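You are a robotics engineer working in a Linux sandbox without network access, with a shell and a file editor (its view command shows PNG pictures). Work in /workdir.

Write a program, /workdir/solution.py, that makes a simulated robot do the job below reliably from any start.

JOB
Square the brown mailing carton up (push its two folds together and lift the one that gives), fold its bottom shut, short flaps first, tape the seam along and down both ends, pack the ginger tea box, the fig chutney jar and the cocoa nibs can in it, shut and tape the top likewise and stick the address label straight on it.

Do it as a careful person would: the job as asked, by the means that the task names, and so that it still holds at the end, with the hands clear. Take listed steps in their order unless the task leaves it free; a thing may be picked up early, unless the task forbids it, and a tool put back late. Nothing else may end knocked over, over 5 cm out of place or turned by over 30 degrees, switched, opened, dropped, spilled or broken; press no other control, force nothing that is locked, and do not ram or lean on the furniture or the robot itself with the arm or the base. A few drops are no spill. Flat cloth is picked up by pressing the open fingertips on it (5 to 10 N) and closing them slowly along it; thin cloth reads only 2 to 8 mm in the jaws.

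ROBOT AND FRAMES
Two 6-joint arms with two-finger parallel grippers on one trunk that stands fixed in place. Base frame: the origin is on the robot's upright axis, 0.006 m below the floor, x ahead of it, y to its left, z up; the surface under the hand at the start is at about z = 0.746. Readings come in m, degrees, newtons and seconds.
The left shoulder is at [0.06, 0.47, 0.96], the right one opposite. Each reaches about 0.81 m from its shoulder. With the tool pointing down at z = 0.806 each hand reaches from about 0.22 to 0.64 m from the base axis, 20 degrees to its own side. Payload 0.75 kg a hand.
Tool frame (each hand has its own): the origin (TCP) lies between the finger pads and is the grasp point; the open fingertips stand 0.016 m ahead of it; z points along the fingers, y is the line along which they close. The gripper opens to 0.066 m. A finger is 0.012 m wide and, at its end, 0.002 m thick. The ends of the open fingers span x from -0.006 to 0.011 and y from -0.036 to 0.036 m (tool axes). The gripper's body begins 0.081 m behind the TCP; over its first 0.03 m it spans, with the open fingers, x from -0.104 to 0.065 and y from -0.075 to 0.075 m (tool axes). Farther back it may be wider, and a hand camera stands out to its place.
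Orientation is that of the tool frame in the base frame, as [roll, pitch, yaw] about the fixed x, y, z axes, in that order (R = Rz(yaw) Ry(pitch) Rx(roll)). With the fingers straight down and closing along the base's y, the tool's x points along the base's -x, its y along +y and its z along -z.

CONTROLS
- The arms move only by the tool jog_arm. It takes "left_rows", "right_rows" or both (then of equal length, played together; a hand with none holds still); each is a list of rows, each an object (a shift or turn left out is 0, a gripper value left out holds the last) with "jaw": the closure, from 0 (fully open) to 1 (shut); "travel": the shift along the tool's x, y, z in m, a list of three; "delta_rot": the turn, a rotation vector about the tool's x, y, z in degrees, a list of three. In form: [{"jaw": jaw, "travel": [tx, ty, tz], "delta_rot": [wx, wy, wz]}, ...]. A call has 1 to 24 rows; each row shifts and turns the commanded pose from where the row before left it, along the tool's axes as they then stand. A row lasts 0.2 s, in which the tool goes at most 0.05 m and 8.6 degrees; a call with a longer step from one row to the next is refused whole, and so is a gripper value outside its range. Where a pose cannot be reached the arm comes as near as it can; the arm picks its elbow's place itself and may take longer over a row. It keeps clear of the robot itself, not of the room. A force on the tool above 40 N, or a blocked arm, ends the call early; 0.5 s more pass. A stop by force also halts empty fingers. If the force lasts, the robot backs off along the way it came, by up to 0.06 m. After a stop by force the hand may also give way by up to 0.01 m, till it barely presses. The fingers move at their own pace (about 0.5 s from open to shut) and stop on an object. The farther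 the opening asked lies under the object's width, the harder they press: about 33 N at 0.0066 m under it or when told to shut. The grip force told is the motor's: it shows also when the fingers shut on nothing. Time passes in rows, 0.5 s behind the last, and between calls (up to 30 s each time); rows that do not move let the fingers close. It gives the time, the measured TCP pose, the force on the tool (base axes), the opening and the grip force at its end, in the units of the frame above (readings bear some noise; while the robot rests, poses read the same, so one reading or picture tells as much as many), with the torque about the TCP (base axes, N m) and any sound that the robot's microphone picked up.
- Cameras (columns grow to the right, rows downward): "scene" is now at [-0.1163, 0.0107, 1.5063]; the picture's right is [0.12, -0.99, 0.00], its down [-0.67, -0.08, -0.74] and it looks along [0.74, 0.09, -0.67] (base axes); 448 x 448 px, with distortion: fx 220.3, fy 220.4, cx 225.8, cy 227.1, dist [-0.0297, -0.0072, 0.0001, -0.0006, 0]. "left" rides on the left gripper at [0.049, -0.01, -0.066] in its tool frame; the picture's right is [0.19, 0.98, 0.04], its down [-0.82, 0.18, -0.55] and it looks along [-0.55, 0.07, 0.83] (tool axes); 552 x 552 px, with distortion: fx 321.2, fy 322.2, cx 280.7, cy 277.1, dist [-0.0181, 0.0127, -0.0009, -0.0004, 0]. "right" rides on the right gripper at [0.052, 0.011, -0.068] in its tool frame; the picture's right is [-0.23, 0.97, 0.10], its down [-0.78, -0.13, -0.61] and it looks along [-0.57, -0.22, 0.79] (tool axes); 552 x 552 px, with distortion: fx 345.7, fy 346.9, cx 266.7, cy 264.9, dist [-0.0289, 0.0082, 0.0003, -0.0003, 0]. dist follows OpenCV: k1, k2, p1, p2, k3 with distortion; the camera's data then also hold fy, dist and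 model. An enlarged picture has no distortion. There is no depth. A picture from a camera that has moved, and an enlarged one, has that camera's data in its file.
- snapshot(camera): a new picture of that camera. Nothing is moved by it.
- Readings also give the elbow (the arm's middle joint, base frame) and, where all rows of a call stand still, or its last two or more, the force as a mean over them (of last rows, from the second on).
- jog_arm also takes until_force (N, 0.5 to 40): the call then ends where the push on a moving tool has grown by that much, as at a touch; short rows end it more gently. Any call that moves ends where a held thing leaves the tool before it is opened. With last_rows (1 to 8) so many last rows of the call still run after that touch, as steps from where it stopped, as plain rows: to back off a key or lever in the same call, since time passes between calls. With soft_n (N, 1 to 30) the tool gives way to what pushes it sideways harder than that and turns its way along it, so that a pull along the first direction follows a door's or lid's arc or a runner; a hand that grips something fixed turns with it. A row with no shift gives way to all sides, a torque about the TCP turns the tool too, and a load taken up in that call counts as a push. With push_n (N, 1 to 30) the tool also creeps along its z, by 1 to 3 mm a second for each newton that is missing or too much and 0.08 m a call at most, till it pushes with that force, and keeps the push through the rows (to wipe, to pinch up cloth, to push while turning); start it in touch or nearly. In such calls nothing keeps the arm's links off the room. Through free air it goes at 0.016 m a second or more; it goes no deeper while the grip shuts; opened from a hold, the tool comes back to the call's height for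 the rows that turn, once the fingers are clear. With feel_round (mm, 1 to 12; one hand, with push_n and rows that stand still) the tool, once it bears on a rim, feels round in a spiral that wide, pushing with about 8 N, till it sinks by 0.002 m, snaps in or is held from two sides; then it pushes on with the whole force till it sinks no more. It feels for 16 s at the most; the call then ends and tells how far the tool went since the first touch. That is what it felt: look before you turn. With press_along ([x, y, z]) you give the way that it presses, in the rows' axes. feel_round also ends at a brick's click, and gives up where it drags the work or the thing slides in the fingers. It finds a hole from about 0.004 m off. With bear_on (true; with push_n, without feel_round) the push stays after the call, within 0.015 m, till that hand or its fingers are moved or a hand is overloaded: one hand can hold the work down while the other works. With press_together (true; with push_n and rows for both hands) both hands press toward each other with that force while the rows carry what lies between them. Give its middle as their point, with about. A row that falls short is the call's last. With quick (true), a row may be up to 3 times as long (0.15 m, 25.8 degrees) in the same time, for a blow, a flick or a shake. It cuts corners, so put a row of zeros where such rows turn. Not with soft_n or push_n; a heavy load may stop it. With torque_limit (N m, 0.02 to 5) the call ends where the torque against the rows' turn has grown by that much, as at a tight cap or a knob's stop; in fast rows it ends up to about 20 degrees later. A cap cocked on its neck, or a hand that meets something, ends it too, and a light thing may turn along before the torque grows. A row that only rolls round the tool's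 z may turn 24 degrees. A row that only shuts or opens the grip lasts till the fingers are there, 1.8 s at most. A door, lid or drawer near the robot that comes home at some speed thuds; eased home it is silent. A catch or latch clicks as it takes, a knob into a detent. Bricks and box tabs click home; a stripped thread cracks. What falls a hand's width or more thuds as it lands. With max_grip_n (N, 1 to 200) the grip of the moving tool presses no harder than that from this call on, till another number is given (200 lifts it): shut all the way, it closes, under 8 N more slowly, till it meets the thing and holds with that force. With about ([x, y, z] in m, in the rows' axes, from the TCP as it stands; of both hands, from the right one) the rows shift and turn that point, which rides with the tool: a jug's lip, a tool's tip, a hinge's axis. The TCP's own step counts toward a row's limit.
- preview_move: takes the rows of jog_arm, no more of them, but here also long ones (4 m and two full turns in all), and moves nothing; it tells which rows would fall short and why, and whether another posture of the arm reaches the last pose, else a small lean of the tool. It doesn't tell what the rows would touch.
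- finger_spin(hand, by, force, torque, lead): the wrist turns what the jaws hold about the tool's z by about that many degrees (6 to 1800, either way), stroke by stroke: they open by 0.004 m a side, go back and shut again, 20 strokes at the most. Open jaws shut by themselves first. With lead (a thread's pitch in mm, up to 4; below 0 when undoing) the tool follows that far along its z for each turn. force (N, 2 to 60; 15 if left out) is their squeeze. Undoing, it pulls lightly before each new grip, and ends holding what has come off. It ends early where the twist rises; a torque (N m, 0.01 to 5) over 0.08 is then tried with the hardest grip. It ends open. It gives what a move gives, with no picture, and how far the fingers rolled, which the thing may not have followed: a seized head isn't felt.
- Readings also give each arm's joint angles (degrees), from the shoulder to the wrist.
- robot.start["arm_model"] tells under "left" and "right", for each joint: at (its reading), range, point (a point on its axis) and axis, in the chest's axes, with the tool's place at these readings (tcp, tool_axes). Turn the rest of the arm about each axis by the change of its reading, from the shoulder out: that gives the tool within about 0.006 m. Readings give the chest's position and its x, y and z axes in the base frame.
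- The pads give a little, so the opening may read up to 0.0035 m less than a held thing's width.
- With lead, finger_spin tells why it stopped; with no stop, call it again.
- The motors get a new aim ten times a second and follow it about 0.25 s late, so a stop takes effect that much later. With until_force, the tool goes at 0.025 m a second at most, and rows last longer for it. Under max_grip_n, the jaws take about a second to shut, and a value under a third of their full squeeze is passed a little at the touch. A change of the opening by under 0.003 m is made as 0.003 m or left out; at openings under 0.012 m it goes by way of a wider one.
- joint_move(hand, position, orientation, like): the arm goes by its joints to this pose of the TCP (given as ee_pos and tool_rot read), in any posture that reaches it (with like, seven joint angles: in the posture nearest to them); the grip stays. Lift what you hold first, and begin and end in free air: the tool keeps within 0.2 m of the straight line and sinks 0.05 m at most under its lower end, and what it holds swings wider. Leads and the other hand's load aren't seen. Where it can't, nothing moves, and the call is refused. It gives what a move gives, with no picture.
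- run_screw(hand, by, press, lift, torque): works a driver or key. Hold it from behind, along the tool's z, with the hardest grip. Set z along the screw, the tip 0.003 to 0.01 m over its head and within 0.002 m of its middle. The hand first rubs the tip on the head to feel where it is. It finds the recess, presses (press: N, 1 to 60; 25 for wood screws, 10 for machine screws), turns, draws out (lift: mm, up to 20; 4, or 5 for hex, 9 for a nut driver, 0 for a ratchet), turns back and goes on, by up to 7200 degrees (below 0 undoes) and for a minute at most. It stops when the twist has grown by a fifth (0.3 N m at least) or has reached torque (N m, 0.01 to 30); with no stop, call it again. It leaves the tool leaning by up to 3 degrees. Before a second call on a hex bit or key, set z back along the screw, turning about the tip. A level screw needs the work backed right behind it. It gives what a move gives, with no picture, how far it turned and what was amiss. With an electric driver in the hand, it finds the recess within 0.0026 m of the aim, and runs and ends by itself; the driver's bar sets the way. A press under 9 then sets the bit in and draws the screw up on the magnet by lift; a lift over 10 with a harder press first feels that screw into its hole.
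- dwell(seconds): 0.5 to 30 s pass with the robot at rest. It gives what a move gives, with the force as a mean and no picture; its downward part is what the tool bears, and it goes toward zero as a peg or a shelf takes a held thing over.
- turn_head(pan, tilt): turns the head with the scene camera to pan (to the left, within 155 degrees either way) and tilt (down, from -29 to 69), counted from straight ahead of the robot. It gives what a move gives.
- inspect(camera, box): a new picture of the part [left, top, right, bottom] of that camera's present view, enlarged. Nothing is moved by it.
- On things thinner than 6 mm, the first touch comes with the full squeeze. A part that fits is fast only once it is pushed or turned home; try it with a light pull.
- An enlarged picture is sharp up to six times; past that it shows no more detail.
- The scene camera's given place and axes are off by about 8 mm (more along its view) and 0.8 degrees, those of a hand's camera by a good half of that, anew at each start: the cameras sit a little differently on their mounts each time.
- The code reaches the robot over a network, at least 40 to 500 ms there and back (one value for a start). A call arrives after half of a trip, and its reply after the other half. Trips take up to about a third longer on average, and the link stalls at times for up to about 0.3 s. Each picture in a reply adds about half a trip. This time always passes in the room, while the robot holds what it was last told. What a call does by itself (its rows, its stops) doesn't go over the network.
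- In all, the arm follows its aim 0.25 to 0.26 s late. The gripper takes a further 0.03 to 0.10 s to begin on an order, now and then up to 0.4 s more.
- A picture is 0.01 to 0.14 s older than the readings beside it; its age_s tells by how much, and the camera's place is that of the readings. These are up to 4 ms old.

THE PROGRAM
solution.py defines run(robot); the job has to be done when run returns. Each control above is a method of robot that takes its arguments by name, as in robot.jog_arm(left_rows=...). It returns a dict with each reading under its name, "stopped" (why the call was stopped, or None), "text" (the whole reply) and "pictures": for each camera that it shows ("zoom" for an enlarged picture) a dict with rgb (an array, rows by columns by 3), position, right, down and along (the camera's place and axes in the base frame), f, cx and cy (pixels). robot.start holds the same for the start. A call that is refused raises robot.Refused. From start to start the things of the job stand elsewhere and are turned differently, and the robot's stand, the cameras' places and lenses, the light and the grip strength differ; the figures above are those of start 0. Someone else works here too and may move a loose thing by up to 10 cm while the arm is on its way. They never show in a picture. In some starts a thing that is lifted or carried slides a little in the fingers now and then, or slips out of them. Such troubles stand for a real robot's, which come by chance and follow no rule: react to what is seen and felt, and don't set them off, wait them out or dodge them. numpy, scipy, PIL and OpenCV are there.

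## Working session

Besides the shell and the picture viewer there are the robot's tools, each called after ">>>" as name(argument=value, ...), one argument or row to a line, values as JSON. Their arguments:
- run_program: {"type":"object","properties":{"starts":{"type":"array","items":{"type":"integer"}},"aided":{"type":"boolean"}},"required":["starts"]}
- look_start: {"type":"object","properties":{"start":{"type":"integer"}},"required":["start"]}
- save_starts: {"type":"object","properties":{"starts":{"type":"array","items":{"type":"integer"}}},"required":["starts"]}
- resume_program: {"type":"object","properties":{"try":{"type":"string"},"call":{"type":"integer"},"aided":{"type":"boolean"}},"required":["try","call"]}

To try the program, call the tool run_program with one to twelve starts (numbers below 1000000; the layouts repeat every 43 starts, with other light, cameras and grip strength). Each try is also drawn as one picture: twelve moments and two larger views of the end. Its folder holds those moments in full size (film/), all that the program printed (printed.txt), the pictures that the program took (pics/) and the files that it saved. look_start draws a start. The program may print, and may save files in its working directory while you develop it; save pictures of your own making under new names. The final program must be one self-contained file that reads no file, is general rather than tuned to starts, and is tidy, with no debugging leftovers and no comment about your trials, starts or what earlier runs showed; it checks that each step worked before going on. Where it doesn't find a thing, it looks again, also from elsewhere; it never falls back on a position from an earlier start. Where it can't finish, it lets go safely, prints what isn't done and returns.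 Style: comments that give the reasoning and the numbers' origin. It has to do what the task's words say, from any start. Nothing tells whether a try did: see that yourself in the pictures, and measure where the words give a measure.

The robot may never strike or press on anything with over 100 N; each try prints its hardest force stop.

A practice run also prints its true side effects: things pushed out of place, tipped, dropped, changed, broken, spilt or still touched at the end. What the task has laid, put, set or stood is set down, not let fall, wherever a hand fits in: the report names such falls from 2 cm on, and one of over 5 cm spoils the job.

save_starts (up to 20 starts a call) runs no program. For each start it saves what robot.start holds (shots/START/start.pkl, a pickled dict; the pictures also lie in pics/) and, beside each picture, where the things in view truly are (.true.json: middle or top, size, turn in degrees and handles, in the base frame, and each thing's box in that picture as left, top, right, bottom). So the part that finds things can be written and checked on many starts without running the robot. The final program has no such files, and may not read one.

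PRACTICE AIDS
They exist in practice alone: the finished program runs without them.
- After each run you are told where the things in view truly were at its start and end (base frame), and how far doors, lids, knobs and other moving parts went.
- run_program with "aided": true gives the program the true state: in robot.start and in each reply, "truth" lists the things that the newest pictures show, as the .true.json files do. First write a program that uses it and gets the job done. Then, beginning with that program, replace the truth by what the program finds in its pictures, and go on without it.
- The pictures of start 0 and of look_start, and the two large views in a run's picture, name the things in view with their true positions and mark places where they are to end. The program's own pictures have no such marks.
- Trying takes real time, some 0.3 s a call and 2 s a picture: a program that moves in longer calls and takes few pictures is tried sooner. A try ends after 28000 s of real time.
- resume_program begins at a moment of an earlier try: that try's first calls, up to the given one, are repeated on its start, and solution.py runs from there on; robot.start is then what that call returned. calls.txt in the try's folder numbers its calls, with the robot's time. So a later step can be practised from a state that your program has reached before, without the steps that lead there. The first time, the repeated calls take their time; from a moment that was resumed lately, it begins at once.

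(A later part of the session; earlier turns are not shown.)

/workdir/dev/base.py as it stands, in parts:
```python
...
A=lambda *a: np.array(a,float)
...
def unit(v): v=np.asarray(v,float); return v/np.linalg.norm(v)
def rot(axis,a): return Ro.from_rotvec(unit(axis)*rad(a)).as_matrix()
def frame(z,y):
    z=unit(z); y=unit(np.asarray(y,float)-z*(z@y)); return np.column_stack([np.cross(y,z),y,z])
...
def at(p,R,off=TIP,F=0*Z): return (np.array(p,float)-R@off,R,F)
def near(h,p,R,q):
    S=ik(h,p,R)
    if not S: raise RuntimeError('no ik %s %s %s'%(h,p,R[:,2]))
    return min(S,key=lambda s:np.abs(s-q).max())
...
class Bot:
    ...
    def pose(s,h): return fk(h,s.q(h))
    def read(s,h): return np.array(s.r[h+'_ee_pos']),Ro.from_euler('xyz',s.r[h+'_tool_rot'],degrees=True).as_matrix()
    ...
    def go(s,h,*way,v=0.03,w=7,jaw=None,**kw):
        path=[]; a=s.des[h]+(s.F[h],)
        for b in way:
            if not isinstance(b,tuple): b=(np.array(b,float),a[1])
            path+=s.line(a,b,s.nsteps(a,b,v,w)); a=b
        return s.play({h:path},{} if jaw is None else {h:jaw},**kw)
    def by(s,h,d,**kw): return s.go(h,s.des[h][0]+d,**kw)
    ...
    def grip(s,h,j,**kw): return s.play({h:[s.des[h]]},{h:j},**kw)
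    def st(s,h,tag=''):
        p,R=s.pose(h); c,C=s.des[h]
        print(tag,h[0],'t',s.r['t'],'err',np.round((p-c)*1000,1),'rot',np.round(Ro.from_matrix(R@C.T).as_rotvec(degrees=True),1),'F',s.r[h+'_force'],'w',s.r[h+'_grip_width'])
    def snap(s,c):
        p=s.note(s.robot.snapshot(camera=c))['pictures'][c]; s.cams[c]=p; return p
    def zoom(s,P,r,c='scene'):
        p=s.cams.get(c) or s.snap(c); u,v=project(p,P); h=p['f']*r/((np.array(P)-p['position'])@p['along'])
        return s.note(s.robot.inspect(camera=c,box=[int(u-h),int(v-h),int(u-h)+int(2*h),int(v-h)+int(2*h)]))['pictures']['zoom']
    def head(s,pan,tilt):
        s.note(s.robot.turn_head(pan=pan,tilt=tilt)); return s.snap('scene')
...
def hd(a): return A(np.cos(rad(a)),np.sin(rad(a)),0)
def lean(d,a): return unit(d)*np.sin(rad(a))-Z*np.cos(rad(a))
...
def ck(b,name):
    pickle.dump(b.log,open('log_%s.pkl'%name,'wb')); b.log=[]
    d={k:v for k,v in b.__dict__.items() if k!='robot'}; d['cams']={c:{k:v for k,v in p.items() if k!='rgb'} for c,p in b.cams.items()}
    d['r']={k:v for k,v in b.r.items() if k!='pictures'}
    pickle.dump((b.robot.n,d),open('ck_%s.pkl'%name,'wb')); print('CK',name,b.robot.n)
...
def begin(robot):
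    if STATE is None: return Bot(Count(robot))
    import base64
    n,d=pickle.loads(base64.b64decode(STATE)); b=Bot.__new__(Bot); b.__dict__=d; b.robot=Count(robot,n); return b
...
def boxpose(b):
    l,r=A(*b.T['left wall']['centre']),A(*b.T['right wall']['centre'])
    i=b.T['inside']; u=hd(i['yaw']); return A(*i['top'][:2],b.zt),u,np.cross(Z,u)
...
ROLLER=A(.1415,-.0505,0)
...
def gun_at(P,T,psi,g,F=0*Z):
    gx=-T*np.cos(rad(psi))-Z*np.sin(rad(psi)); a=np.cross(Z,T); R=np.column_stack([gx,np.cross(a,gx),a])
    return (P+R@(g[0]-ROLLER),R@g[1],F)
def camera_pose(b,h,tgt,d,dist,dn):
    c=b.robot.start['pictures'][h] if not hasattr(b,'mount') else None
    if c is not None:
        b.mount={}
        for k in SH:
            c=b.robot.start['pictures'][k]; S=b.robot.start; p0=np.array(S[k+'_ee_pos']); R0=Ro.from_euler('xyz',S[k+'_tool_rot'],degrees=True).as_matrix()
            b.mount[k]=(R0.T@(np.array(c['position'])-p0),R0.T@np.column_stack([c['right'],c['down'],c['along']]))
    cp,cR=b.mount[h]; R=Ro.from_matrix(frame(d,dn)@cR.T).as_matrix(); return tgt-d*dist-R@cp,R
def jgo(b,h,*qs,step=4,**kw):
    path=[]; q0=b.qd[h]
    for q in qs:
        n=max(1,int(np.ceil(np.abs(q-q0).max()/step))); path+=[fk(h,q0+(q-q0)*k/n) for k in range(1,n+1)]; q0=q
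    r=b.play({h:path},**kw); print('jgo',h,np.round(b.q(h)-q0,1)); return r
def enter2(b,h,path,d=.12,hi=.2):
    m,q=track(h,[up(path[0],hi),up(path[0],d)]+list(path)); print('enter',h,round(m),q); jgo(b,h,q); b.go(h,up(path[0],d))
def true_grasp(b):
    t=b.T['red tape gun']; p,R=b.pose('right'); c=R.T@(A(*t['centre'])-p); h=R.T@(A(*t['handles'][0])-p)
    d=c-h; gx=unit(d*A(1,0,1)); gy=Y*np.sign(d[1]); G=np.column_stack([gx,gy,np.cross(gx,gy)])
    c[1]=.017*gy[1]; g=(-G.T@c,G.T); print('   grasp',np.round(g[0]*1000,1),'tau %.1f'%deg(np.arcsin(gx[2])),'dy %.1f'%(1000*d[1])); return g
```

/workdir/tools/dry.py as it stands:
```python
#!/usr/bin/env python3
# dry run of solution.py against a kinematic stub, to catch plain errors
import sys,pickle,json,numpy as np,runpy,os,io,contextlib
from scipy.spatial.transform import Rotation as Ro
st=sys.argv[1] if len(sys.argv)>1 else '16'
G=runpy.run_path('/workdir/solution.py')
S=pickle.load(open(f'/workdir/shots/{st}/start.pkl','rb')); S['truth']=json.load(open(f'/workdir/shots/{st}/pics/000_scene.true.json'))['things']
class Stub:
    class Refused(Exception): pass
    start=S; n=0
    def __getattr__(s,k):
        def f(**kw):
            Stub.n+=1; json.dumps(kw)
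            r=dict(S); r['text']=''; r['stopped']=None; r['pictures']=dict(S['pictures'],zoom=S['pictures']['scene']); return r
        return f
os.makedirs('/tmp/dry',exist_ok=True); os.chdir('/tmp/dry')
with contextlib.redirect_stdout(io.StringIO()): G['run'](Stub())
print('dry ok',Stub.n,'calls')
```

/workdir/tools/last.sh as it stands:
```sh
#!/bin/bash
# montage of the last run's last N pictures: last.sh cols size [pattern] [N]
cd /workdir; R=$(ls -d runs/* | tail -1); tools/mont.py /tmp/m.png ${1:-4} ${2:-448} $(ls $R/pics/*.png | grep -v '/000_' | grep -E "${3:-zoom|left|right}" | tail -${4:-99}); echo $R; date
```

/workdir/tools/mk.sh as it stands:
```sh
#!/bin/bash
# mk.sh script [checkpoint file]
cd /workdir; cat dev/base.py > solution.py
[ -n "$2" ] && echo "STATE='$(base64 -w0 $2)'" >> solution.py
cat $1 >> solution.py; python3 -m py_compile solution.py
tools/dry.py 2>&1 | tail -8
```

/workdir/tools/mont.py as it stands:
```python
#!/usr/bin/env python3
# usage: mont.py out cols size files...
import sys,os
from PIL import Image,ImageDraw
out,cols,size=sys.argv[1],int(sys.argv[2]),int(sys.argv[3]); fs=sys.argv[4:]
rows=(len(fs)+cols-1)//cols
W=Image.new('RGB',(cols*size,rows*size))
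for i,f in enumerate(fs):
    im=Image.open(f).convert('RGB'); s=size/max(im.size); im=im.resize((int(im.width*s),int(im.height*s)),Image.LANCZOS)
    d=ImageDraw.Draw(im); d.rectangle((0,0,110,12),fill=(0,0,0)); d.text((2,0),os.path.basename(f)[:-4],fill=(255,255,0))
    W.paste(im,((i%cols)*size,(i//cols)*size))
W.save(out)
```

View /tmp/m.png

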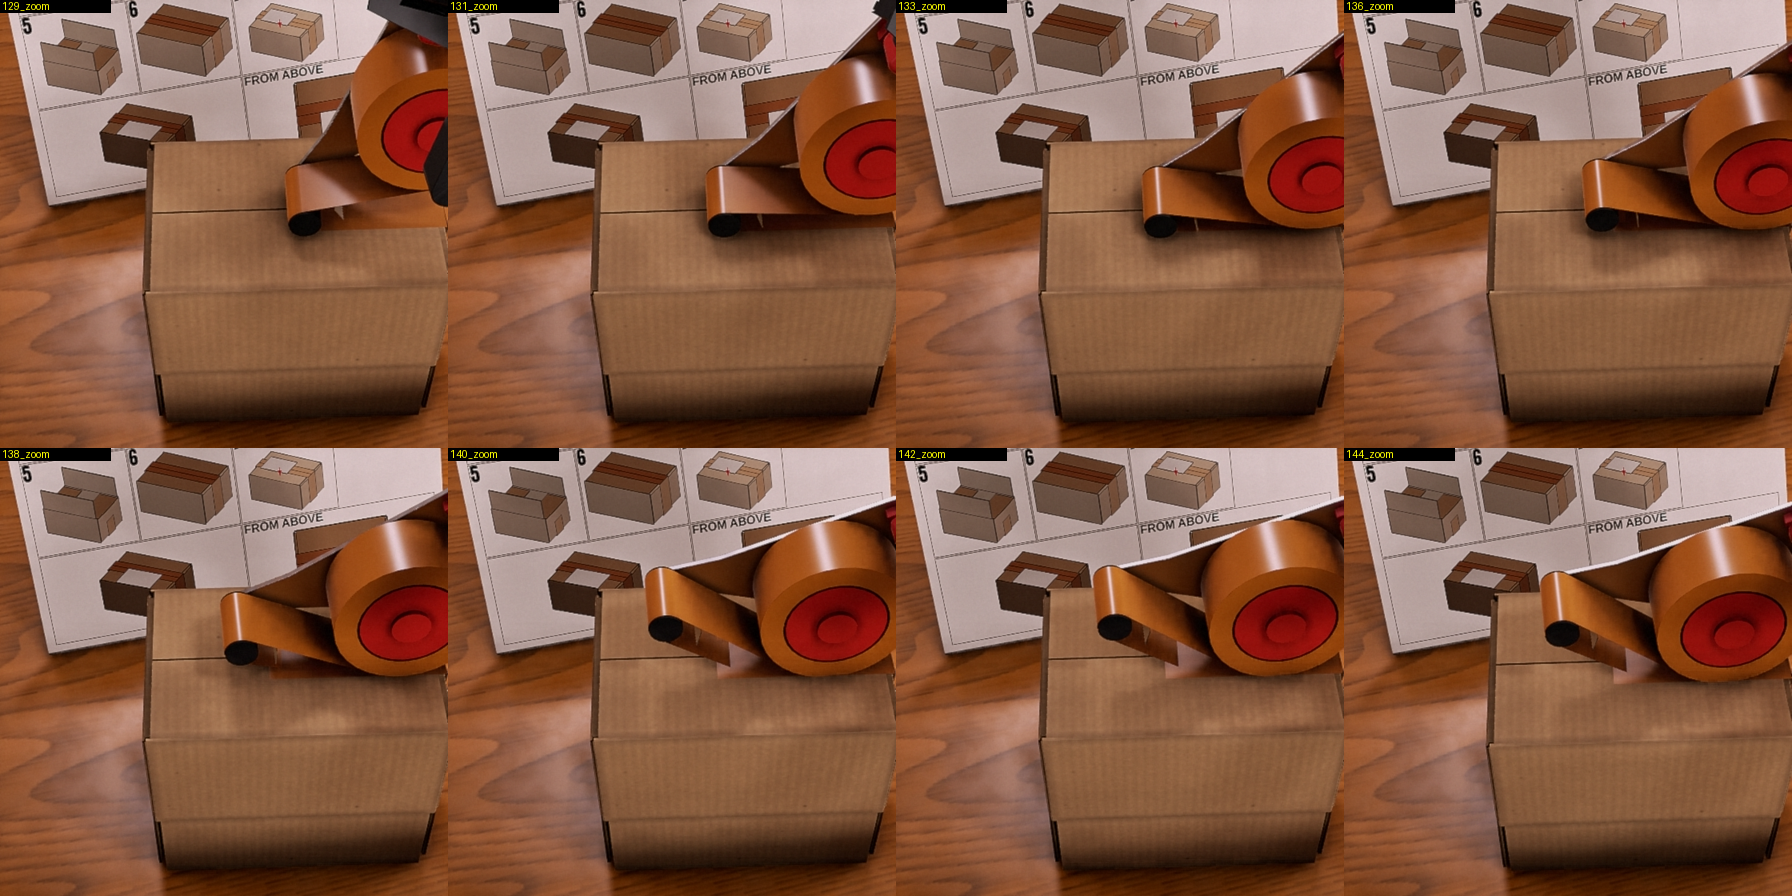

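```bash
cd /workdir && cat > dev/e22.py <<'EOF'
def run(robot):
    b=begin(robot); zt=b.zt
    M,u,v=boxpose(b); M0=M.copy()
    def look(tag,P=None,r=.17):
        b.zoom(M0+Z*.19-u*.07 if P is None else P,r); print(tag,b.T['inside']['top'])
    top=.1255+.054
    g=b.g=true_grasp(b)
    S=M+Z*(top+.012)
    b.by('left',Z*.04-u*.3)
    b.go('right',gun_at(S+u*.01,-u,90,g,-2*Z),v=.005,w=3)
    for k in range(3,14):
        r=b.go('right',gun_at(S+u*.01+Z*.01*k,-u,90,g,3*Z),v=.005,w=3); print('lift',k)
        if k==6: look('6')
        if 'snap' in r['text']: break
    look('snapped')
    b.go('right',gun_at(S+u*.0+Z*.02,-u,95,g,3*Z),v=.02)
    b.go('right',gun_at(S+u*.0,-u,95,g,-2*Z),gun_at(S-u*.11,-u,105,g,-2*Z),v=.005,w=3); look('second')
    b.go('right',gun_at(S-u*.13,-u,105,g,3*Z),v=.005,w=3)
    ck(b,'edge')
    for k in range(14,24):
        r=b.go('right',gun_at(S-u*.01*k,-u,105,g,3*Z),v=.005,w=3); print('on',k)
        if k==16: look('16')
        if 'snap' in r['text']: break
    look('snapped')
EOF
tools/mk.sh dev/e22.py runs/040_start16/ck_top.pkl
```

```text
dry ok 31 calls
```

>>> resume_program(
  try="040_start16",
  call=92,
  aided=true,
)

```text
start 16: the program ran to its end; ended at 208 s after 25 calls; force stops 0; side effects: parcel gun is still touched; picture: runs/042_start16/film.png
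truly, at the start (base frame, m): brown mailing carton middle [0.44, -0.133, 0.739], turned -101.0 degrees; ginger tea box middle [0.271, 0.129, 0.766], turned -34.0 degrees; brown mailing carton inside top [0.396, -0.124, 0.815], turned -101.0 degrees; fig chutney jar middle [0.41, 0.119, 0.77], turned -80.0 degrees; cocoa nibs can middle [0.339, 0.207, 0.77], turned -114.0 degrees; address label middle [0.537, 0.135, 0.812], turned -70.0 degrees; brown mailing carton front bottom flap middle [0.352, -0.116, 0.739], turned to 0.0 degrees (shut 90.0, open 0.0); brown mailing carton back bottom flap middle [0.324, -0.263, 0.748], turned to 0.0 degrees (shut 90.0, open 0.0); brown mailing carton back wall middle [0.412, -0.28, 0.748], turned to 178.0 degrees (shut 90.0, open 0.0); brown mailing carton left bottom flap middle [0.363, -0.082, 0.745], turned to 0.0 degrees (shut 90.0, open 0.0); brown mailing carton left wall middle [0.446, -0.098, 0.745], turned to 2.0 degrees (shut 90.0, open 0.0); brown mailing carton front top flap middle [0.527, -0.149, 0.739], turned to 0.0 degrees (shut 90.0, open 0.0); brown mailing carton back top flap middle [0.499, -0.296, 0.748], turned to 0.0 degrees (shut 90.0, open 0.0); brown mailing carton left top flap middle [0.53, -0.114, 0.745], turned to 0.0 degrees (shut 90.0, open 0.0); label feeder middle [0.561, 0.144, 0.774], turned -70.0 degrees; carton leaflet middle [0.695, -0.222, 0.87], turned -92.0 degrees
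truly, at the end (base frame, m): brown mailing carton middle [0.303, -0.178, 0.863], turned -104.0 degrees; ginger tea box middle [0.271, 0.129, 0.766], turned -34.0 degrees; brown mailing carton inside top [0.378, -0.196, 0.908], turned -104.0 degrees; fig chutney jar middle [0.41, 0.119, 0.77], turned -80.0 degrees; cocoa nibs can middle [0.339, 0.207, 0.77], turned -114.0 degrees; address label middle [0.537, 0.135, 0.812], turned -70.0 degrees; red tape gun middle [0.407, -0.073, 1.05], turned 76.0 degrees; brown mailing carton left bottom flap middle [0.395, -0.125, 0.91], turned to 90.0 degrees (shut 90.0, open 0.0); label feeder middle [0.561, 0.144, 0.774], turned -70.0 degrees; brown mailing carton back bottom flap middle [0.415, -0.206, 0.914], turned to 90.3 degrees (shut 90.0, open 0.0); brown mailing carton front bottom flap middle [0.34, -0.187, 0.914], turned to 90.3 degrees (shut 90.0, open 0.0); brown mailing carton left wall middle [0.404, -0.088, 0.863], turned to 89.9 degrees (shut 90.0, open 0.0); brown mailing carton right bottom flap middle [0.36, -0.268, 0.91], turned to 90.0 degrees (shut 90.0, open 0.0); brown mailing carton back wall middle [0.452, -0.215, 0.863], turned to 90.1 degrees (shut 90.0, open 0.0); brown mailing carton left top flap middle [0.404, -0.088, 0.778], turned to 0.0 degrees (shut 90.0, open 0.0); brown mailing carton front top flap middle [0.304, -0.178, 0.775], turned to 1.3 degrees (shut 90.0, open 0.0)
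truly, parts that move: brown mailing carton front bottom flap turns from 90 (shut) to 0 (open) degrees: 0 at the start, 0 to 90.3 on the way, 90.3 at the end; brown mailing carton back bottom flap turns from 90 (shut) to 0 (open) degrees: 0 at the start, 0 to 90.3 on the way, 90.3 at the end; brown mailing carton back wall turns from 90 (shut) to 0 (open) degrees: 178 at the start, 90.1 to 178 on the way, 90.1 at the end; brown mailing carton left bottom flap turns from 90 (shut) to 0 (open) degrees: 0 at the start, 0 to 90 on the way, 90 at the end; brown mailing carton left wall turns from 90 (shut) to 0 (open) degrees: 2 at the start, 2 to 89.9 on the way, 89.9 at the end; brown mailing carton front top flap turns from 90 (shut) to 0 (open) degrees: 0 at the start, 0 to 1.3 on the way, 1.3 at the end; brown mailing carton back top flap turns from 90 (shut) to 0 (open) degrees: 0 at the start, 0 to 0 on the way, 0 at the end; brown mailing carton left top flap turns from 90 (shut) to 0 (open) degrees: 0 at the start, 0 to 0 on the way, 0 at the end
   grasp [-51.3 -17.  -10.1] tau 33.3 dy 23.8
   TXT heard: rip
lift 3
lift 4
lift 5
lift 6
6 [0.379, -0.19, 0.908]
lift 7
lift 8
lift 9
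   TXT heard: snap
lift 10
snapped [0.379, -0.19, 0.908]
   TXT heard: rip, rip, rip
second [0.378, -0.196, 0.908]
CK edge 108
on 14
on 15
on 16
16 [0.378, -0.196, 0.908]
on 17
on 18
on 19
   TXT heard: snap
on 20
snapped [0.378, -0.196, 0.908]
```

```bash
cd /workdir && tools/last.sh 3 448 zoom 5
```

```text
runs/042_start16
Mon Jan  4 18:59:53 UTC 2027
```

View /tmp/m.png

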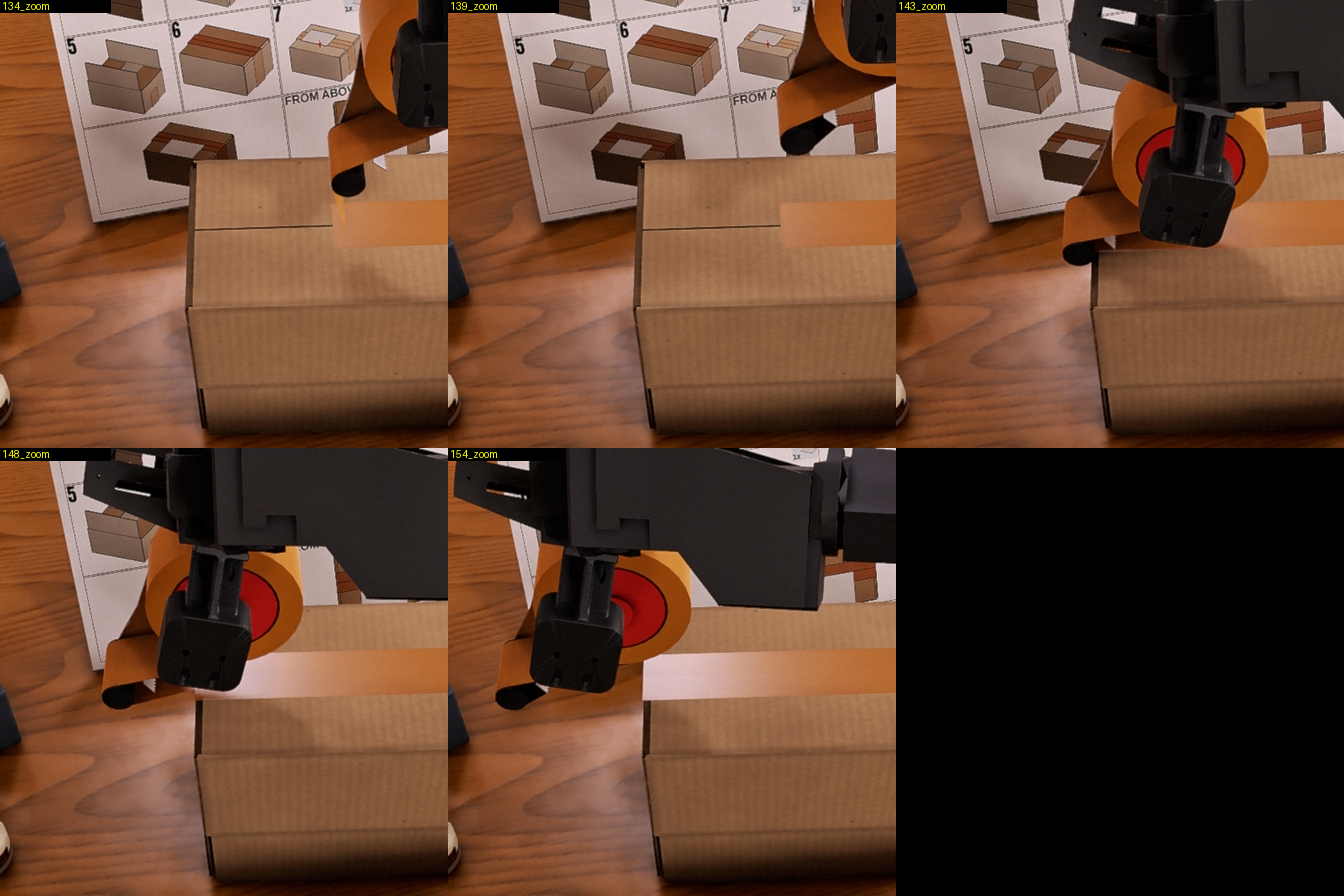

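```bash
cd /workdir && cat > dev/e23.py <<'EOF'
def run(robot):
    b=begin(robot); zt=b.zt
    M,u,v=boxpose(b); M0=M.copy()
    top=.1255+.054
    g=b.g=true_grasp(b)
    p,R=camera_pose(b,'left',M-u*.114+Z*.15,unit(u*.8+v*.5-Z*.1),.3,Z)
    jgo(b,'left',near('left',p,R,b.qd['left']))
    def look(tag):
        b.snap('left'); b.zoom(M-u*.114+Z*.16,.09,'left'); print(tag,b.T['inside']['top']); b.st('right'); g=true_grasp(b)
        p,R=b.pose('right'); G=R@g[1].T; P=p+G@(ROLLER-g[0]); print('   roller-wall',(P-boxpose(b)[0])@u+.126,'h',P[2]-zt-top)
    S=M+Z*(top+.012)
    b.go('right',gun_at(S-u*.135,-u,70,g,3*Z),v=.005,w=3); look('70')
    b.go('right',gun_at(S-u*.135-Z*.02,-u,70,g,3*Z),v=.003,w=3); look('down')
    b.go('right',gun_at(S-u*.12-Z*.03,-u,70,g,3*Z),v=.003,w=3); look('in')
    b.go('right',gun_at(S-u*.11-Z*.045,-u,70,g,3*Z),v=.003,w=3); look('in')
    b.go('right',gun_at(S-u*.10-Z*.06,-u,68,g,3*Z),v=.003,w=3); look('in')
    b.go('right',gun_at(S-u*.15-Z*.04,-u,75,g,3*Z),gun_at(S-u*.18+Z*.04,-u,90,g,3*Z),v=.005,w=3); look('off')
EOF
tools/mk.sh dev/e23.py runs/042_start16/ck_edge.pkl
```

```text
    return s.play({h:path},{} if jaw is None else {h:jaw},**kw)
           ~~~~~~^^^^^^^^^^^^^^^^^^^^^^^^^^^^^^^^^^^^^^^^^^^^^^
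  File "/workdir/solution.py", line 93, in play
    q=near(h,*s.des[h],s.qd[h]); s.fr[h]=np.clip(s.fr[h]+5*(q-s.qd[h]),-FRIC,FRIC); s.qd[h]=q
  File "/workdir/solution.py", line 61, in near
    if not S: raise RuntimeError('no ik %s %s %s'%(h,p,R[:,2]))
              ^^^^^^^^^^^^^^^^^^^^^^^^^^^^^^^^^^^^^^^^^^^^^^^^^
RuntimeError: no ik right [ 0.4266 -0.0429  1.1212] [ 0.7715 -0.3588 -0.5254]
```

```bash
cd /workdir && sed -i 's/gun_at(S-u\*.15-Z\*.04,-u,75,g,3\*Z),gun_at(S-u\*.18+Z\*.04,-u,90,g,3\*Z)/gun_at(S-u*.135-Z*.04,-u,75,g,3*Z),gun_at(S-u*.135+Z*.07,-u,90,g,3*Z)/; s/gun_at(S-u\*.135,-u,70/gun_at(S-u*.135,-u,75/; s/gun_at(S-u\*.135-Z\*.02,-u,70/gun_at(S-u*.135-Z*.02,-u,73/' dev/e23.py; tools/mk.sh dev/e23.py runs/042_start16/ck_edge.pkl
```

```text
dry ok 20 calls
```

>>> resume_program(
  try="042_start16",
  call=108,
  aided=true,
)

```text
start 16: the program crashed; ended at 199 s after 0 calls; force stops 0; side effects: parcel gun is still touched; picture: runs/043_start16/film.png
truly, at the start (base frame, m): brown mailing carton middle [0.44, -0.133, 0.739], turned -101.0 degrees; ginger tea box middle [0.271, 0.129, 0.766], turned -34.0 degrees; brown mailing carton inside top [0.396, -0.124, 0.815], turned -101.0 degrees; fig chutney jar middle [0.41, 0.119, 0.77], turned -80.0 degrees; cocoa nibs can middle [0.339, 0.207, 0.77], turned -114.0 degrees; address label middle [0.537, 0.135, 0.812], turned -70.0 degrees; brown mailing carton front bottom flap middle [0.352, -0.116, 0.739], turned to 0.0 degrees (shut 90.0, open 0.0); brown mailing carton back bottom flap middle [0.324, -0.263, 0.748], turned to 0.0 degrees (shut 90.0, open 0.0); brown mailing carton back wall middle [0.412, -0.28, 0.748], turned to 178.0 degrees (shut 90.0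, open 0.0); brown mailing carton left bottom flap middle [0.363, -0.082, 0.745], turned to 0.0 degrees (shut 90.0, open 0.0); brown mailing carton left wall middle [0.446, -0.098, 0.745], turned to 2.0 degrees (shut 90.0, open 0.0); brown mailing carton front top flap middle [0.527, -0.149, 0.739], turned to 0.0 degrees (shut 90.0, open 0.0); brown mailing carton back top flap middle [0.499, -0.296, 0.748], turned to 0.0 degrees (shut 90.0, open 0.0); brown mailing carton left top flap middle [0.53, -0.114, 0.745], turned to 0.0 degrees (shut 90.0, open 0.0); label feeder middle [0.561, 0.144, 0.774], turned -70.0 degrees; carton leaflet middle [0.695, -0.222, 0.87], turned -92.0 degrees
truly, at the end (base frame, m): brown mailing carton middle [0.303, -0.178, 0.863], turned -104.0 degrees; ginger tea box middle [0.271, 0.129, 0.766], turned -34.0 degrees; brown mailing carton inside top [0.378, -0.196, 0.908], turned -104.0 degrees; fig chutney jar middle [0.41, 0.119, 0.77], turned -80.0 degrees; cocoa nibs can middle [0.339, 0.207, 0.77], turned -114.0 degrees; address label middle [0.537, 0.135, 0.812], turned -70.0 degrees; red tape gun middle [0.39, -0.143, 1.049], turned 79.0 degrees; brown mailing carton left bottom flap middle [0.395, -0.125, 0.91], turned to 90.0 degrees (shut 90.0, open 0.0); brown mailing carton back bottom flap middle [0.415, -0.206, 0.914], turned to 90.3 degrees (shut 90.0, open 0.0); brown mailing carton front bottom flap middle [0.34, -0.187, 0.914], turned to 90.3 degrees (shut 90.0, open 0.0); label feeder middle [0.561, 0.144, 0.774], turned -70.0 degrees; brown mailing carton right bottom flap middle [0.36, -0.268, 0.91], turned to 90.0 degrees (shut 90.0, open 0.0); brown mailing carton left wall middle [0.404, -0.088, 0.863],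 turned to 89.9 degrees (shut 90.0, open 0.0); brown mailing carton front top flap middle [0.304, -0.178, 0.775], turned to 1.3 degrees (shut 90.0, open 0.0); carton leaflet middle [0.695, -0.222, 0.87], turned -92.0 degrees
truly, parts that move: brown mailing carton front bottom flap turns from 90 (shut) to 0 (open) degrees: 0 at the start, 0 to 90.3 on the way, 90.3 at the end; brown mailing carton back bottom flap turns from 90 (shut) to 0 (open) degrees: 0 at the start, 0 to 90.3 on the way, 90.3 at the end; brown mailing carton back wall turns from 90 (shut) to 0 (open) degrees: 178 at the start, 178 to 178 on the way, 178 at the end; brown mailing carton left bottom flap turns from 90 (shut) to 0 (open) degrees: 0 at the start, 0 to 90 on the way, 90 at the end; brown mailing carton left wall turns from 90 (shut) to 0 (open) degrees: 2 at the start, 2 to 89.9 on the way, 89.9 at the end; brown mailing carton front top flap turns from 90 (shut) to 0 (open) degrees: 0 at the start, 0 to 1.3 on the way, 1.3 at the end; brown mailing carton back top flap turns from 90 (shut) to 0 (open) degrees: 0 at the start, 0 to 0 on the way, 0 at the end; brown mailing carton left top flap turns from 90 (shut) to 0 (open) degrees: 0 at the start, 0 to 0 on the way, 0 at the end
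   grasp [-52.9 -17.  -10.2] tau 33.3 dy 17.1
Traceback (most recent call last):
  File "solution.py", line 234, in run
    p,R=camera_pose(b,'left',M-u*.114+Z*.15,unit(u*.8+v*.5-Z*.1),.3,Z)
        ~~~~~~~~~~~^^^^^^^^^^^^^^^^^^^^^^^^^^^^^^^^^^^^^^^^^^^^^^^^^^^
  File "solution.py", line 210, in camera_pose
    c=b.robot.start['pictures'][h] if not hasattr(b,'mount') else None
      ~~~~~~~~~~~~~~~~~~~~~~~~~^^^
KeyError: 'left'
```

```bash
cd /workdir && tools/last.sh 3 448 zoom 6
```

```text
runs/043_start16
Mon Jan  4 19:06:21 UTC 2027ls: cannot access 'runs/043_start16/pics/*.png': No such file or directory
Traceback (most recent call last):
AttributeError: '_idat' object has no attribute 'fileno'

During handling of the above exception, another exception occurred:

Traceback (most recent call last):
  File "/workdir/tools/mont.py", line 12, in <module>
    W.save(out)
    ~~~~~~^^^^^
ValueError: cannot write empty image
```

View /tmp/m.png

```bash
cd /workdir && python3 - <<'EOF'
s=open('dev/base.py').read()
a=s.index("def camera_pose"); e=s.index("    cp,cR=b.mount[h]")
s=s[:a]+"""def camera_pose(b,h,tgt,d,dist,dn):
    if not hasattr(b,'mount'): b.mount={}
    if h not in b.mount:
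        c=b.snap(h); p0,R0=b.read(h)
        b.mount[h]=(R0.T@(np.array(c['position'])-p0),R0.T@np.column_stack([c['right'],c['down'],c['along']]))
        if np.linalg.norm(b.mount[h][0])>.1: b.mount[h]=(A(.05,0,-.066),frame(A(-.56,0,.83),A(-.83,0,-.56)))
"""+s[e:]
open('dev/base.py','w').write(s)
EOF
tools/mk.sh dev/e23.py runs/042_start16/ck_edge.pkl
```

```text
dry ok 21 calls
```

>>> resume_program(
  try="042_start16",
  call=108,
  aided=true,
)

```text
start 16: the program ran to its end; ended at 228 s after 21 calls; force stops 0; side effects: parcel gun is still touched; picture: runs/044_start16/film.png
truly, at the start (base frame, m): brown mailing carton middle [0.44, -0.133, 0.739], turned -101.0 degrees; ginger tea box middle [0.271, 0.129, 0.766], turned -34.0 degrees; brown mailing carton inside top [0.396, -0.124, 0.815], turned -101.0 degrees; fig chutney jar middle [0.41, 0.119, 0.77], turned -80.0 degrees; cocoa nibs can middle [0.339, 0.207, 0.77], turned -114.0 degrees; address label middle [0.537, 0.135, 0.812], turned -70.0 degrees; brown mailing carton front bottom flap middle [0.352, -0.116, 0.739], turned to 0.0 degrees (shut 90.0, open 0.0); brown mailing carton back bottom flap middle [0.324, -0.263, 0.748], turned to 0.0 degrees (shut 90.0, open 0.0); brown mailing carton back wall middle [0.412, -0.28, 0.748], turned to 178.0 degrees (shut 90.0, open 0.0); brown mailing carton left bottom flap middle [0.363, -0.082, 0.745], turned to 0.0 degrees (shut 90.0, open 0.0); brown mailing carton left wall middle [0.446, -0.098, 0.745], turned to 2.0 degrees (shut 90.0, open 0.0); brown mailing carton front top flap middle [0.527, -0.149, 0.739], turned to 0.0 degrees (shut 90.0, open 0.0); brown mailing carton back top flap middle [0.499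, -0.296, 0.748], turned to 0.0 degrees (shut 90.0, open 0.0); brown mailing carton left top flap middle [0.53, -0.114, 0.745], turned to 0.0 degrees (shut 90.0, open 0.0); label feeder middle [0.561, 0.144, 0.774], turned -70.0 degrees; carton leaflet middle [0.695, -0.222, 0.87], turned -92.0 degrees
truly, at the end (base frame, m): brown mailing carton middle [0.302, -0.19, 0.863], turned -104.0 degrees; ginger tea box middle [0.271, 0.129, 0.766], turned -34.0 degrees; brown mailing carton inside top [0.376, -0.208, 0.908], turned -104.0 degrees; fig chutney jar middle [0.41, 0.119, 0.77], turned -80.0 degrees; cocoa nibs can middle [0.339, 0.207, 0.77], turned -114.0 degrees; address label middle [0.537, 0.135, 0.812], turned -70.0 degrees; red tape gun middle [0.4, -0.106, 1.132], turned 160.0 degrees; brown mailing carton left wall middle [0.403, -0.099, 0.863], turned to 89.9 degrees (shut 90.0, open 0.0); label feeder middle [0.561, 0.144, 0.774], turned -70.0 degrees; brown mailing carton left bottom flap middle [0.394, -0.137, 0.91], turned to 90.0 degrees (shut 90.0, open 0.0); brown mailing carton left top flap middle [0.403, -0.099, 0.778], turned to 0.0 degrees (shut 90.0, open 0.0); brown mailing carton back bottom flap middle [0.414, -0.217, 0.914], turned to 90.3 degrees (shut 90.0, open 0.0); brown mailing carton front bottom flap middle [0.339, -0.199, 0.914], turned to 90.3 degrees (shut 90.0, open 0.0); brown mailing carton right bottom flap middle [0.359, -0.28, 0.91], turned to 90.0 degrees (shut 90.0, open 0.0); brown mailing carton front top flap middle [0.302, -0.19, 0.775], turned to 0.7 degrees (shut 90.0, open 0.0); brown mailing carton back wall middle [0.451, -0.226, 0.863], turned to 90.1 degrees (shut 90.0, open 0.0)
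truly, parts that move: brown mailing carton front bottom flap turns from 90 (shut) to 0 (open) degrees: 0 at the start, 0 to 90.3 on the way, 90.3 at the end; brown mailing carton back bottom flap turns from 90 (shut) to 0 (open) degrees: 0 at the start, 0 to 90.3 on the way, 90.3 at the end; brown mailing carton back wall turns from 90 (shut) to 0 (open) degrees: 178 at the start, 90.1 to 178 on the way, 90.1 at the end; brown mailing carton left bottom flap turns from 90 (shut) to 0 (open) degrees: 0 at the start, 0 to 90 on the way, 90 at the end; brown mailing carton left wall turns from 90 (shut) to 0 (open) degrees: 2 at the start, 2 to 89.9 on the way, 89.9 at the end; brown mailing carton front top flap turns from 90 (shut) to 0 (open) degrees: 0 at the start, 0 to 1.3 on the way, 0.7 at the end; brown mailing carton back top flap turns from 90 (shut) to 0 (open) degrees: 0 at the start, 0 to 1.5 on the way, 1.5 at the end; brown mailing carton left top flap turns from 90 (shut) to 0 (open) degrees: 0 at the start, 0 to 0 on the way, 0 at the end
   grasp [-52.9 -17.  -10.2] tau 33.3 dy 17.1
jgo left [ 0.4  0.1 -0.5  1.2  0.5 -0.3]
70 [0.378, -0.196, 0.908]
 r t 207.7 err [0.  1.7 0.2] rot [ 0.7 -0.3 -0.1] F [-9.6, -24.0, -14.0] w 0.0218
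   grasp [-52.4 -17.  -10.4] tau 32.9 dy 16.9
   roller-wall -0.013294224454791226 h 0.012509579363480627
down [0.378, -0.196, 0.908]
 r t 210.8 err [ 1.4  3.2 -4. ] rot [ 0.6 -0.2 -0. ] F [-10.1, -24.7, -12.8] w 0.0218
   grasp [-51.5 -17.  -10.4] tau 33.6 dy 17.7
   roller-wall -0.014805276229456626 h -0.010979798051334533
   TXT heard: snap
in [0.377, -0.198, 0.908]
 r t 213.2 err [ 1.5  5.2 -5.6] rot [ 0.8 -0.5 -0.1] F [11.9, 28.6, 4.0] w 0.0218
   grasp [-52.  -17.  -10.2] tau 32.7 dy 16.9
   roller-wall -0.0050056627018555955 h -0.02324350514571627
in [0.376, -0.205, 0.908]
 r t 216.2 err [ 0.5  2.1 11.3] rot [ 2.  -1.4  0.2] F [9.3, 24.5, 9.0] w 0.0218
   grasp [-51.8 -17.  -10. ] tau 32.9 dy 16.5
   roller-wall -0.0035268922474049336 h -0.02189676145763708
in [0.377, -0.208, 0.908]
 r t 218.8 err [ 1.9  0.5 27.8] rot [ 3.4 -3.2  0.1] F [8.4, 23.6, 15.3] w 0.0218
   grasp [-51.7 -17.  -10.7] tau 31.7 dy 16.2
   roller-wall -0.0012197754404966177 h -0.021702116484098255
off [0.376, -0.208, 0.908]
 r t 227.0 err [ 2.7  4.8 -8.2] rot [-0.4  0.5 -0.2] F [2.4, 5.5, -6.3] w 0.0218
   grasp [-53.2 -17.  -10.3] tau 31.8 dy 15.5
   roller-wall -0.024983734317377326 h 0.07369965736802353
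```

```bash
cd /workdir && tools/last.sh 3 448 zoom 6
```

```text
runs/044_start16
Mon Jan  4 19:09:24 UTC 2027
```

View /tmp/m.png

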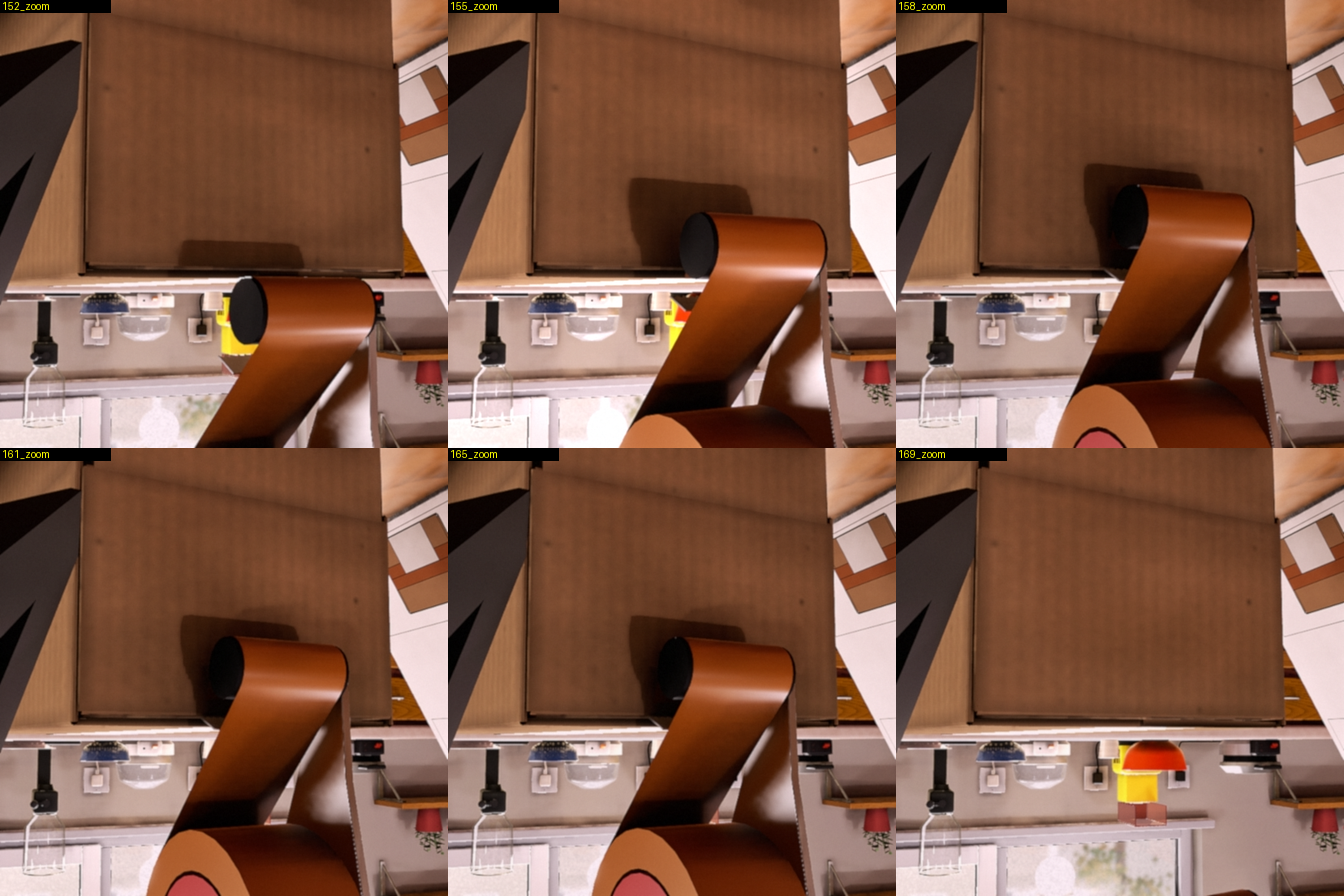

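```bash
cd /workdir && cat > dev/e24.py <<'EOF'
def run(robot):
    b=begin(robot); zt=b.zt=.737
    for k in ('address label','label feeder'): print(b.T[k])
    jar=A(*b.T['fig chutney jar']['centre']); lab=A(*b.T['address label']['centre']); a=hd(b.T['address label']['yaw']); n=np.cross(Z,a)
    d=hd(-50); R=frame(lean(d,30),np.cross(Z,d))
    if R[2,0]>0: R=R@rot(Z,180)
    P=jar+Z*.02
    enter2(b,'left',[(P,R)],d=.08,hi=.15); b.go('left',(P,R),v=.015); b.grip('left',1); b.st('left')
    Q=A(.26,.26,P[2]); b.go('left',P+Z*.1,Q+Z*.1,Q,v=.02); b.grip('left',0); b.by('left',Z*.12)
    b.head(10,50); b.zoom(lab,.1)
    p,R=camera_pose(b,'right',lab-n*.03,unit(A(.45,1,-.3)),.27,Z); jgo(b,'right',near('right',p+Z*.1,R,b.qd['right'])); b.go('right',(p,R))
    def look(tag):
        b.snap('right'); P=b.des['left'][0]+n*.03; b.zoom(P,.08,'right'); b.zoom(P,.1); t=b.T['address label']; print(tag,t['centre'],t.get('yaw'),t.get('tilt'),t['size'],b.T['label feeder']['centre']); b.st('left')
    R=frame(lean(n,70),-Z); E=lab-n*.038
    path=[at(E-n*.03,R),at(E+n*.016,R)]
    enter2(b,'left',path,d=.05,hi=.12); b.go('left',*path,v=.01,jaw=.5); look('at')
    ck(b,'at')
    b.grip('left',1); look('shut')
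    b.by('left',Z*.01-n*.015,v=.003); look('pull')
    b.by('left',Z*.02-n*.03,v=.003); look('pull')
    b.by('left',Z*.05-n*.03,v=.005); look('free')
    ck(b,'free')
EOF
tools/mk.sh dev/e24.py
```

```text
dry ok 36 calls
```

>>> run_program(
  starts=[16],
  aided=true,
)

```text
start 16: the program crashed; ended at 14 s after 5 calls; force stops 0; side effects: gift chutney is still touched; picture: runs/045_start16/film.png
truly, at the start (base frame, m): brown mailing carton middle [0.44, -0.133, 0.739], turned -101.0 degrees; ginger tea box middle [0.271, 0.129, 0.766], turned -34.0 degrees; brown mailing carton inside top [0.396, -0.124, 0.815], turned -101.0 degrees; fig chutney jar middle [0.41, 0.119, 0.77], turned -80.0 degrees; cocoa nibs can middle [0.339, 0.207, 0.77], turned -114.0 degrees; address label middle [0.537, 0.135, 0.812], turned -70.0 degrees; brown mailing carton front bottom flap middle [0.352, -0.116, 0.739], turned to 0.0 degrees (shut 90.0, open 0.0); brown mailing carton back bottom flap middle [0.324, -0.263, 0.748], turned to 0.0 degrees (shut 90.0, open 0.0); brown mailing carton back wall middle [0.412, -0.28, 0.748], turned to 178.0 degrees (shut 90.0, open 0.0); brown mailing carton left bottom flap middle [0.363, -0.082, 0.745], turned to 0.0 degrees (shut 90.0, open 0.0); brown mailing carton left wall middle [0.446, -0.098, 0.745], turned to 2.0 degrees (shut 90.0, open 0.0); brown mailing carton front top flap middle [0.527, -0.149, 0.739], turned to 0.0 degrees (shut 90.0, open 0.0); brown mailing carton back top flap middle [0.499, -0.296, 0.748], turned to 0.0 degrees (shut 90.0, open 0.0); brown mailing carton left top flap middle [0.53, -0.114, 0.745], turned to 0.0 degrees (shut 90.0, open 0.0); label feeder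 middle [0.561, 0.144, 0.774], turned -70.0 degrees; carton leaflet middle [0.695, -0.222, 0.87], turned -92.0 degrees
truly, at the end (base frame, m): brown mailing carton middle [0.44, -0.133, 0.739], turned -101.0 degrees; ginger tea box middle [0.271, 0.129, 0.766], turned -34.0 degrees; brown mailing carton inside top [0.396, -0.124, 0.815], turned -101.0 degrees; fig chutney jar middle [0.256, 0.257, 0.815], turned -79.0 degrees; cocoa nibs can middle [0.339, 0.207, 0.77], turned -114.0 degrees; address label middle [0.537, 0.135, 0.812], turned -70.0 degrees; brown mailing carton front bottom flap middle [0.352, -0.116, 0.739], turned to 0.0 degrees (shut 90.0, open 0.0); brown mailing carton back bottom flap middle [0.324, -0.263, 0.748], turned to 0.0 degrees (shut 90.0, open 0.0); brown mailing carton back wall middle [0.412, -0.28, 0.748], turned to 178.0 degrees (shut 90.0, open 0.0); brown mailing carton left bottom flap middle [0.363, -0.082, 0.745], turned to 0.0 degrees (shut 90.0, open 0.0); brown mailing carton left wall middle [0.446, -0.098, 0.745], turned to 2.0 degrees (shut 90.0, open 0.0); brown mailing carton front top flap middle [0.527, -0.149, 0.739], turned to 0.0 degrees (shut 90.0, open 0.0); brown mailing carton back top flap middle [0.499, -0.296, 0.748], turned to 0.0 degrees (shut 90.0, open 0.0); brown mailing carton left top flap middle [0.53, -0.114, 0.745], turned to 0.0 degrees (shut 90.0, open 0.0); label feeder middle [0.561, 0.144, 0.774], turned -70.0 degrees; carton leaflet middle [0.695, -0.222, 0.87], turned -92.0 degrees
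truly, parts that move: brown mailing carton front bottom flap turns from 90 (shut) to 0 (open) degrees: 0 at the start, 0 to 0 on the way, 0 at the end; brown mailing carton back bottom flap turns from 90 (shut) to 0 (open) degrees: 0 at the start, 0 to 0 on the way, 0 at the end; brown mailing carton back wall turns from 90 (shut) to 0 (open) degrees: 178 at the start, 178 to 178 on the way, 178 at the end; brown mailing carton left bottom flap turns from 90 (shut) to 0 (open) degrees: 0 at the start, 0 to 0 on the way, 0 at the end; brown mailing carton left wall turns from 90 (shut) to 0 (open) degrees: 2 at the start, 2 to 2 on the way, 2 at the end; brown mailing carton front top flap turns from 90 (shut) to 0 (open) degrees: 0 at the start, 0 to 0 on the way, 0 at the end; brown mailing carton back top flap turns from 90 (shut) to 0 (open) degrees: 0 at the start, 0 to 0 on the way, 0 at the end; brown mailing carton left top flap turns from 90 (shut) to 0 (open) degrees: 0 at the start, 0 to 0 on the way, 0 at the end
{'name': 'address label', 'centre': [0.537, 0.135, 0.812], 'size': [0.076, 0.114, 0.0], 'yaw': -70.0, 'tilt': 0, 'foot_top_z': [0.811, 0.813], 't': 0.0}
{'name': 'label feeder', 'centre': [0.561, 0.144, 0.774], 'size': [0.12, 0.118, 0.075], 'yaw': -70.0, 'tilt': 0, 'foot_top_z': [0.737, 0.812], 't': 0.0}
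enter left 6 [-43.8432  12.719  102.2039  -5.3198  35.3371   9.681 ]
jgo left [ 0.1  0.2  0.1 -0.1  0.2 -0.1]
 l t 8.5 err [-2.5  1.5 -4.2] rot [ 0.2  0.  -0.4] F [-0.3, 1.0, 4.8] w 0.0507
   TXT left hand out of reach, approached as far as the arm can: row 19 (row 19: the arm can't take that pose from this posture; short by 0.006 m and 0.0 degrees)
Traceback (most recent call last):
  File "solution.py", line 235, in run
    Q=A(.26,.26,P[2]); b.go('left',P+Z*.1,Q+Z*.1,Q,v=.02); b.grip('left',0); b.by('left',Z*.12)
                       ~~~~^^^^^^^^^^^^^^^^^^^^^^^^^^^^^^
  File "solution.py", line 125, in go
    return s.play({h:path},{} if jaw is None else {h:jaw},**kw)
           ~~~~~~^^^^^^^^^^^^^^^^^^^^^^^^^^^^^^^^^^^^^^^^^^^^^^
  File "solution.py", line 108, in play
    if 'out of reach' in r['text']: raise RuntimeError('out of reach')
                                    ^^^^^^^^^^^^^^^^^^^^^^^^^^^^^^^^^^
RuntimeError: out of reach
```

```bash
cd /workdir && tools/last.sh 4 448 zoom 11
```

```text
runs/045_start16
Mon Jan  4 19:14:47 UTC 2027Traceback (most recent call last):
    fh = fp.fileno()
         ^^^^^^^^^
AttributeError: '_idat' object has no attribute 'fileno'

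During handling of the above exception, another exception occurred:

Traceback (most recent call last):
  File "/workdir/tools/mont.py", line 12, in <module>
    W.save(out)
    ~~~~~~^^^^^
ValueError: cannot write empty image
```

View /tmp/m.png

```bash
cd /workdir && sed -i 's/Q=A(.26,.26,P\[2\])/Q=A(.29,.02,P[2])/' dev/e24.py && tools/mk.sh dev/e24.py && sed -i 's#^cd /workdir; R=#exec 2>/dev/null; cd /workdir; R=#' tools/last.sh
```

```text
dry ok 36 calls
```

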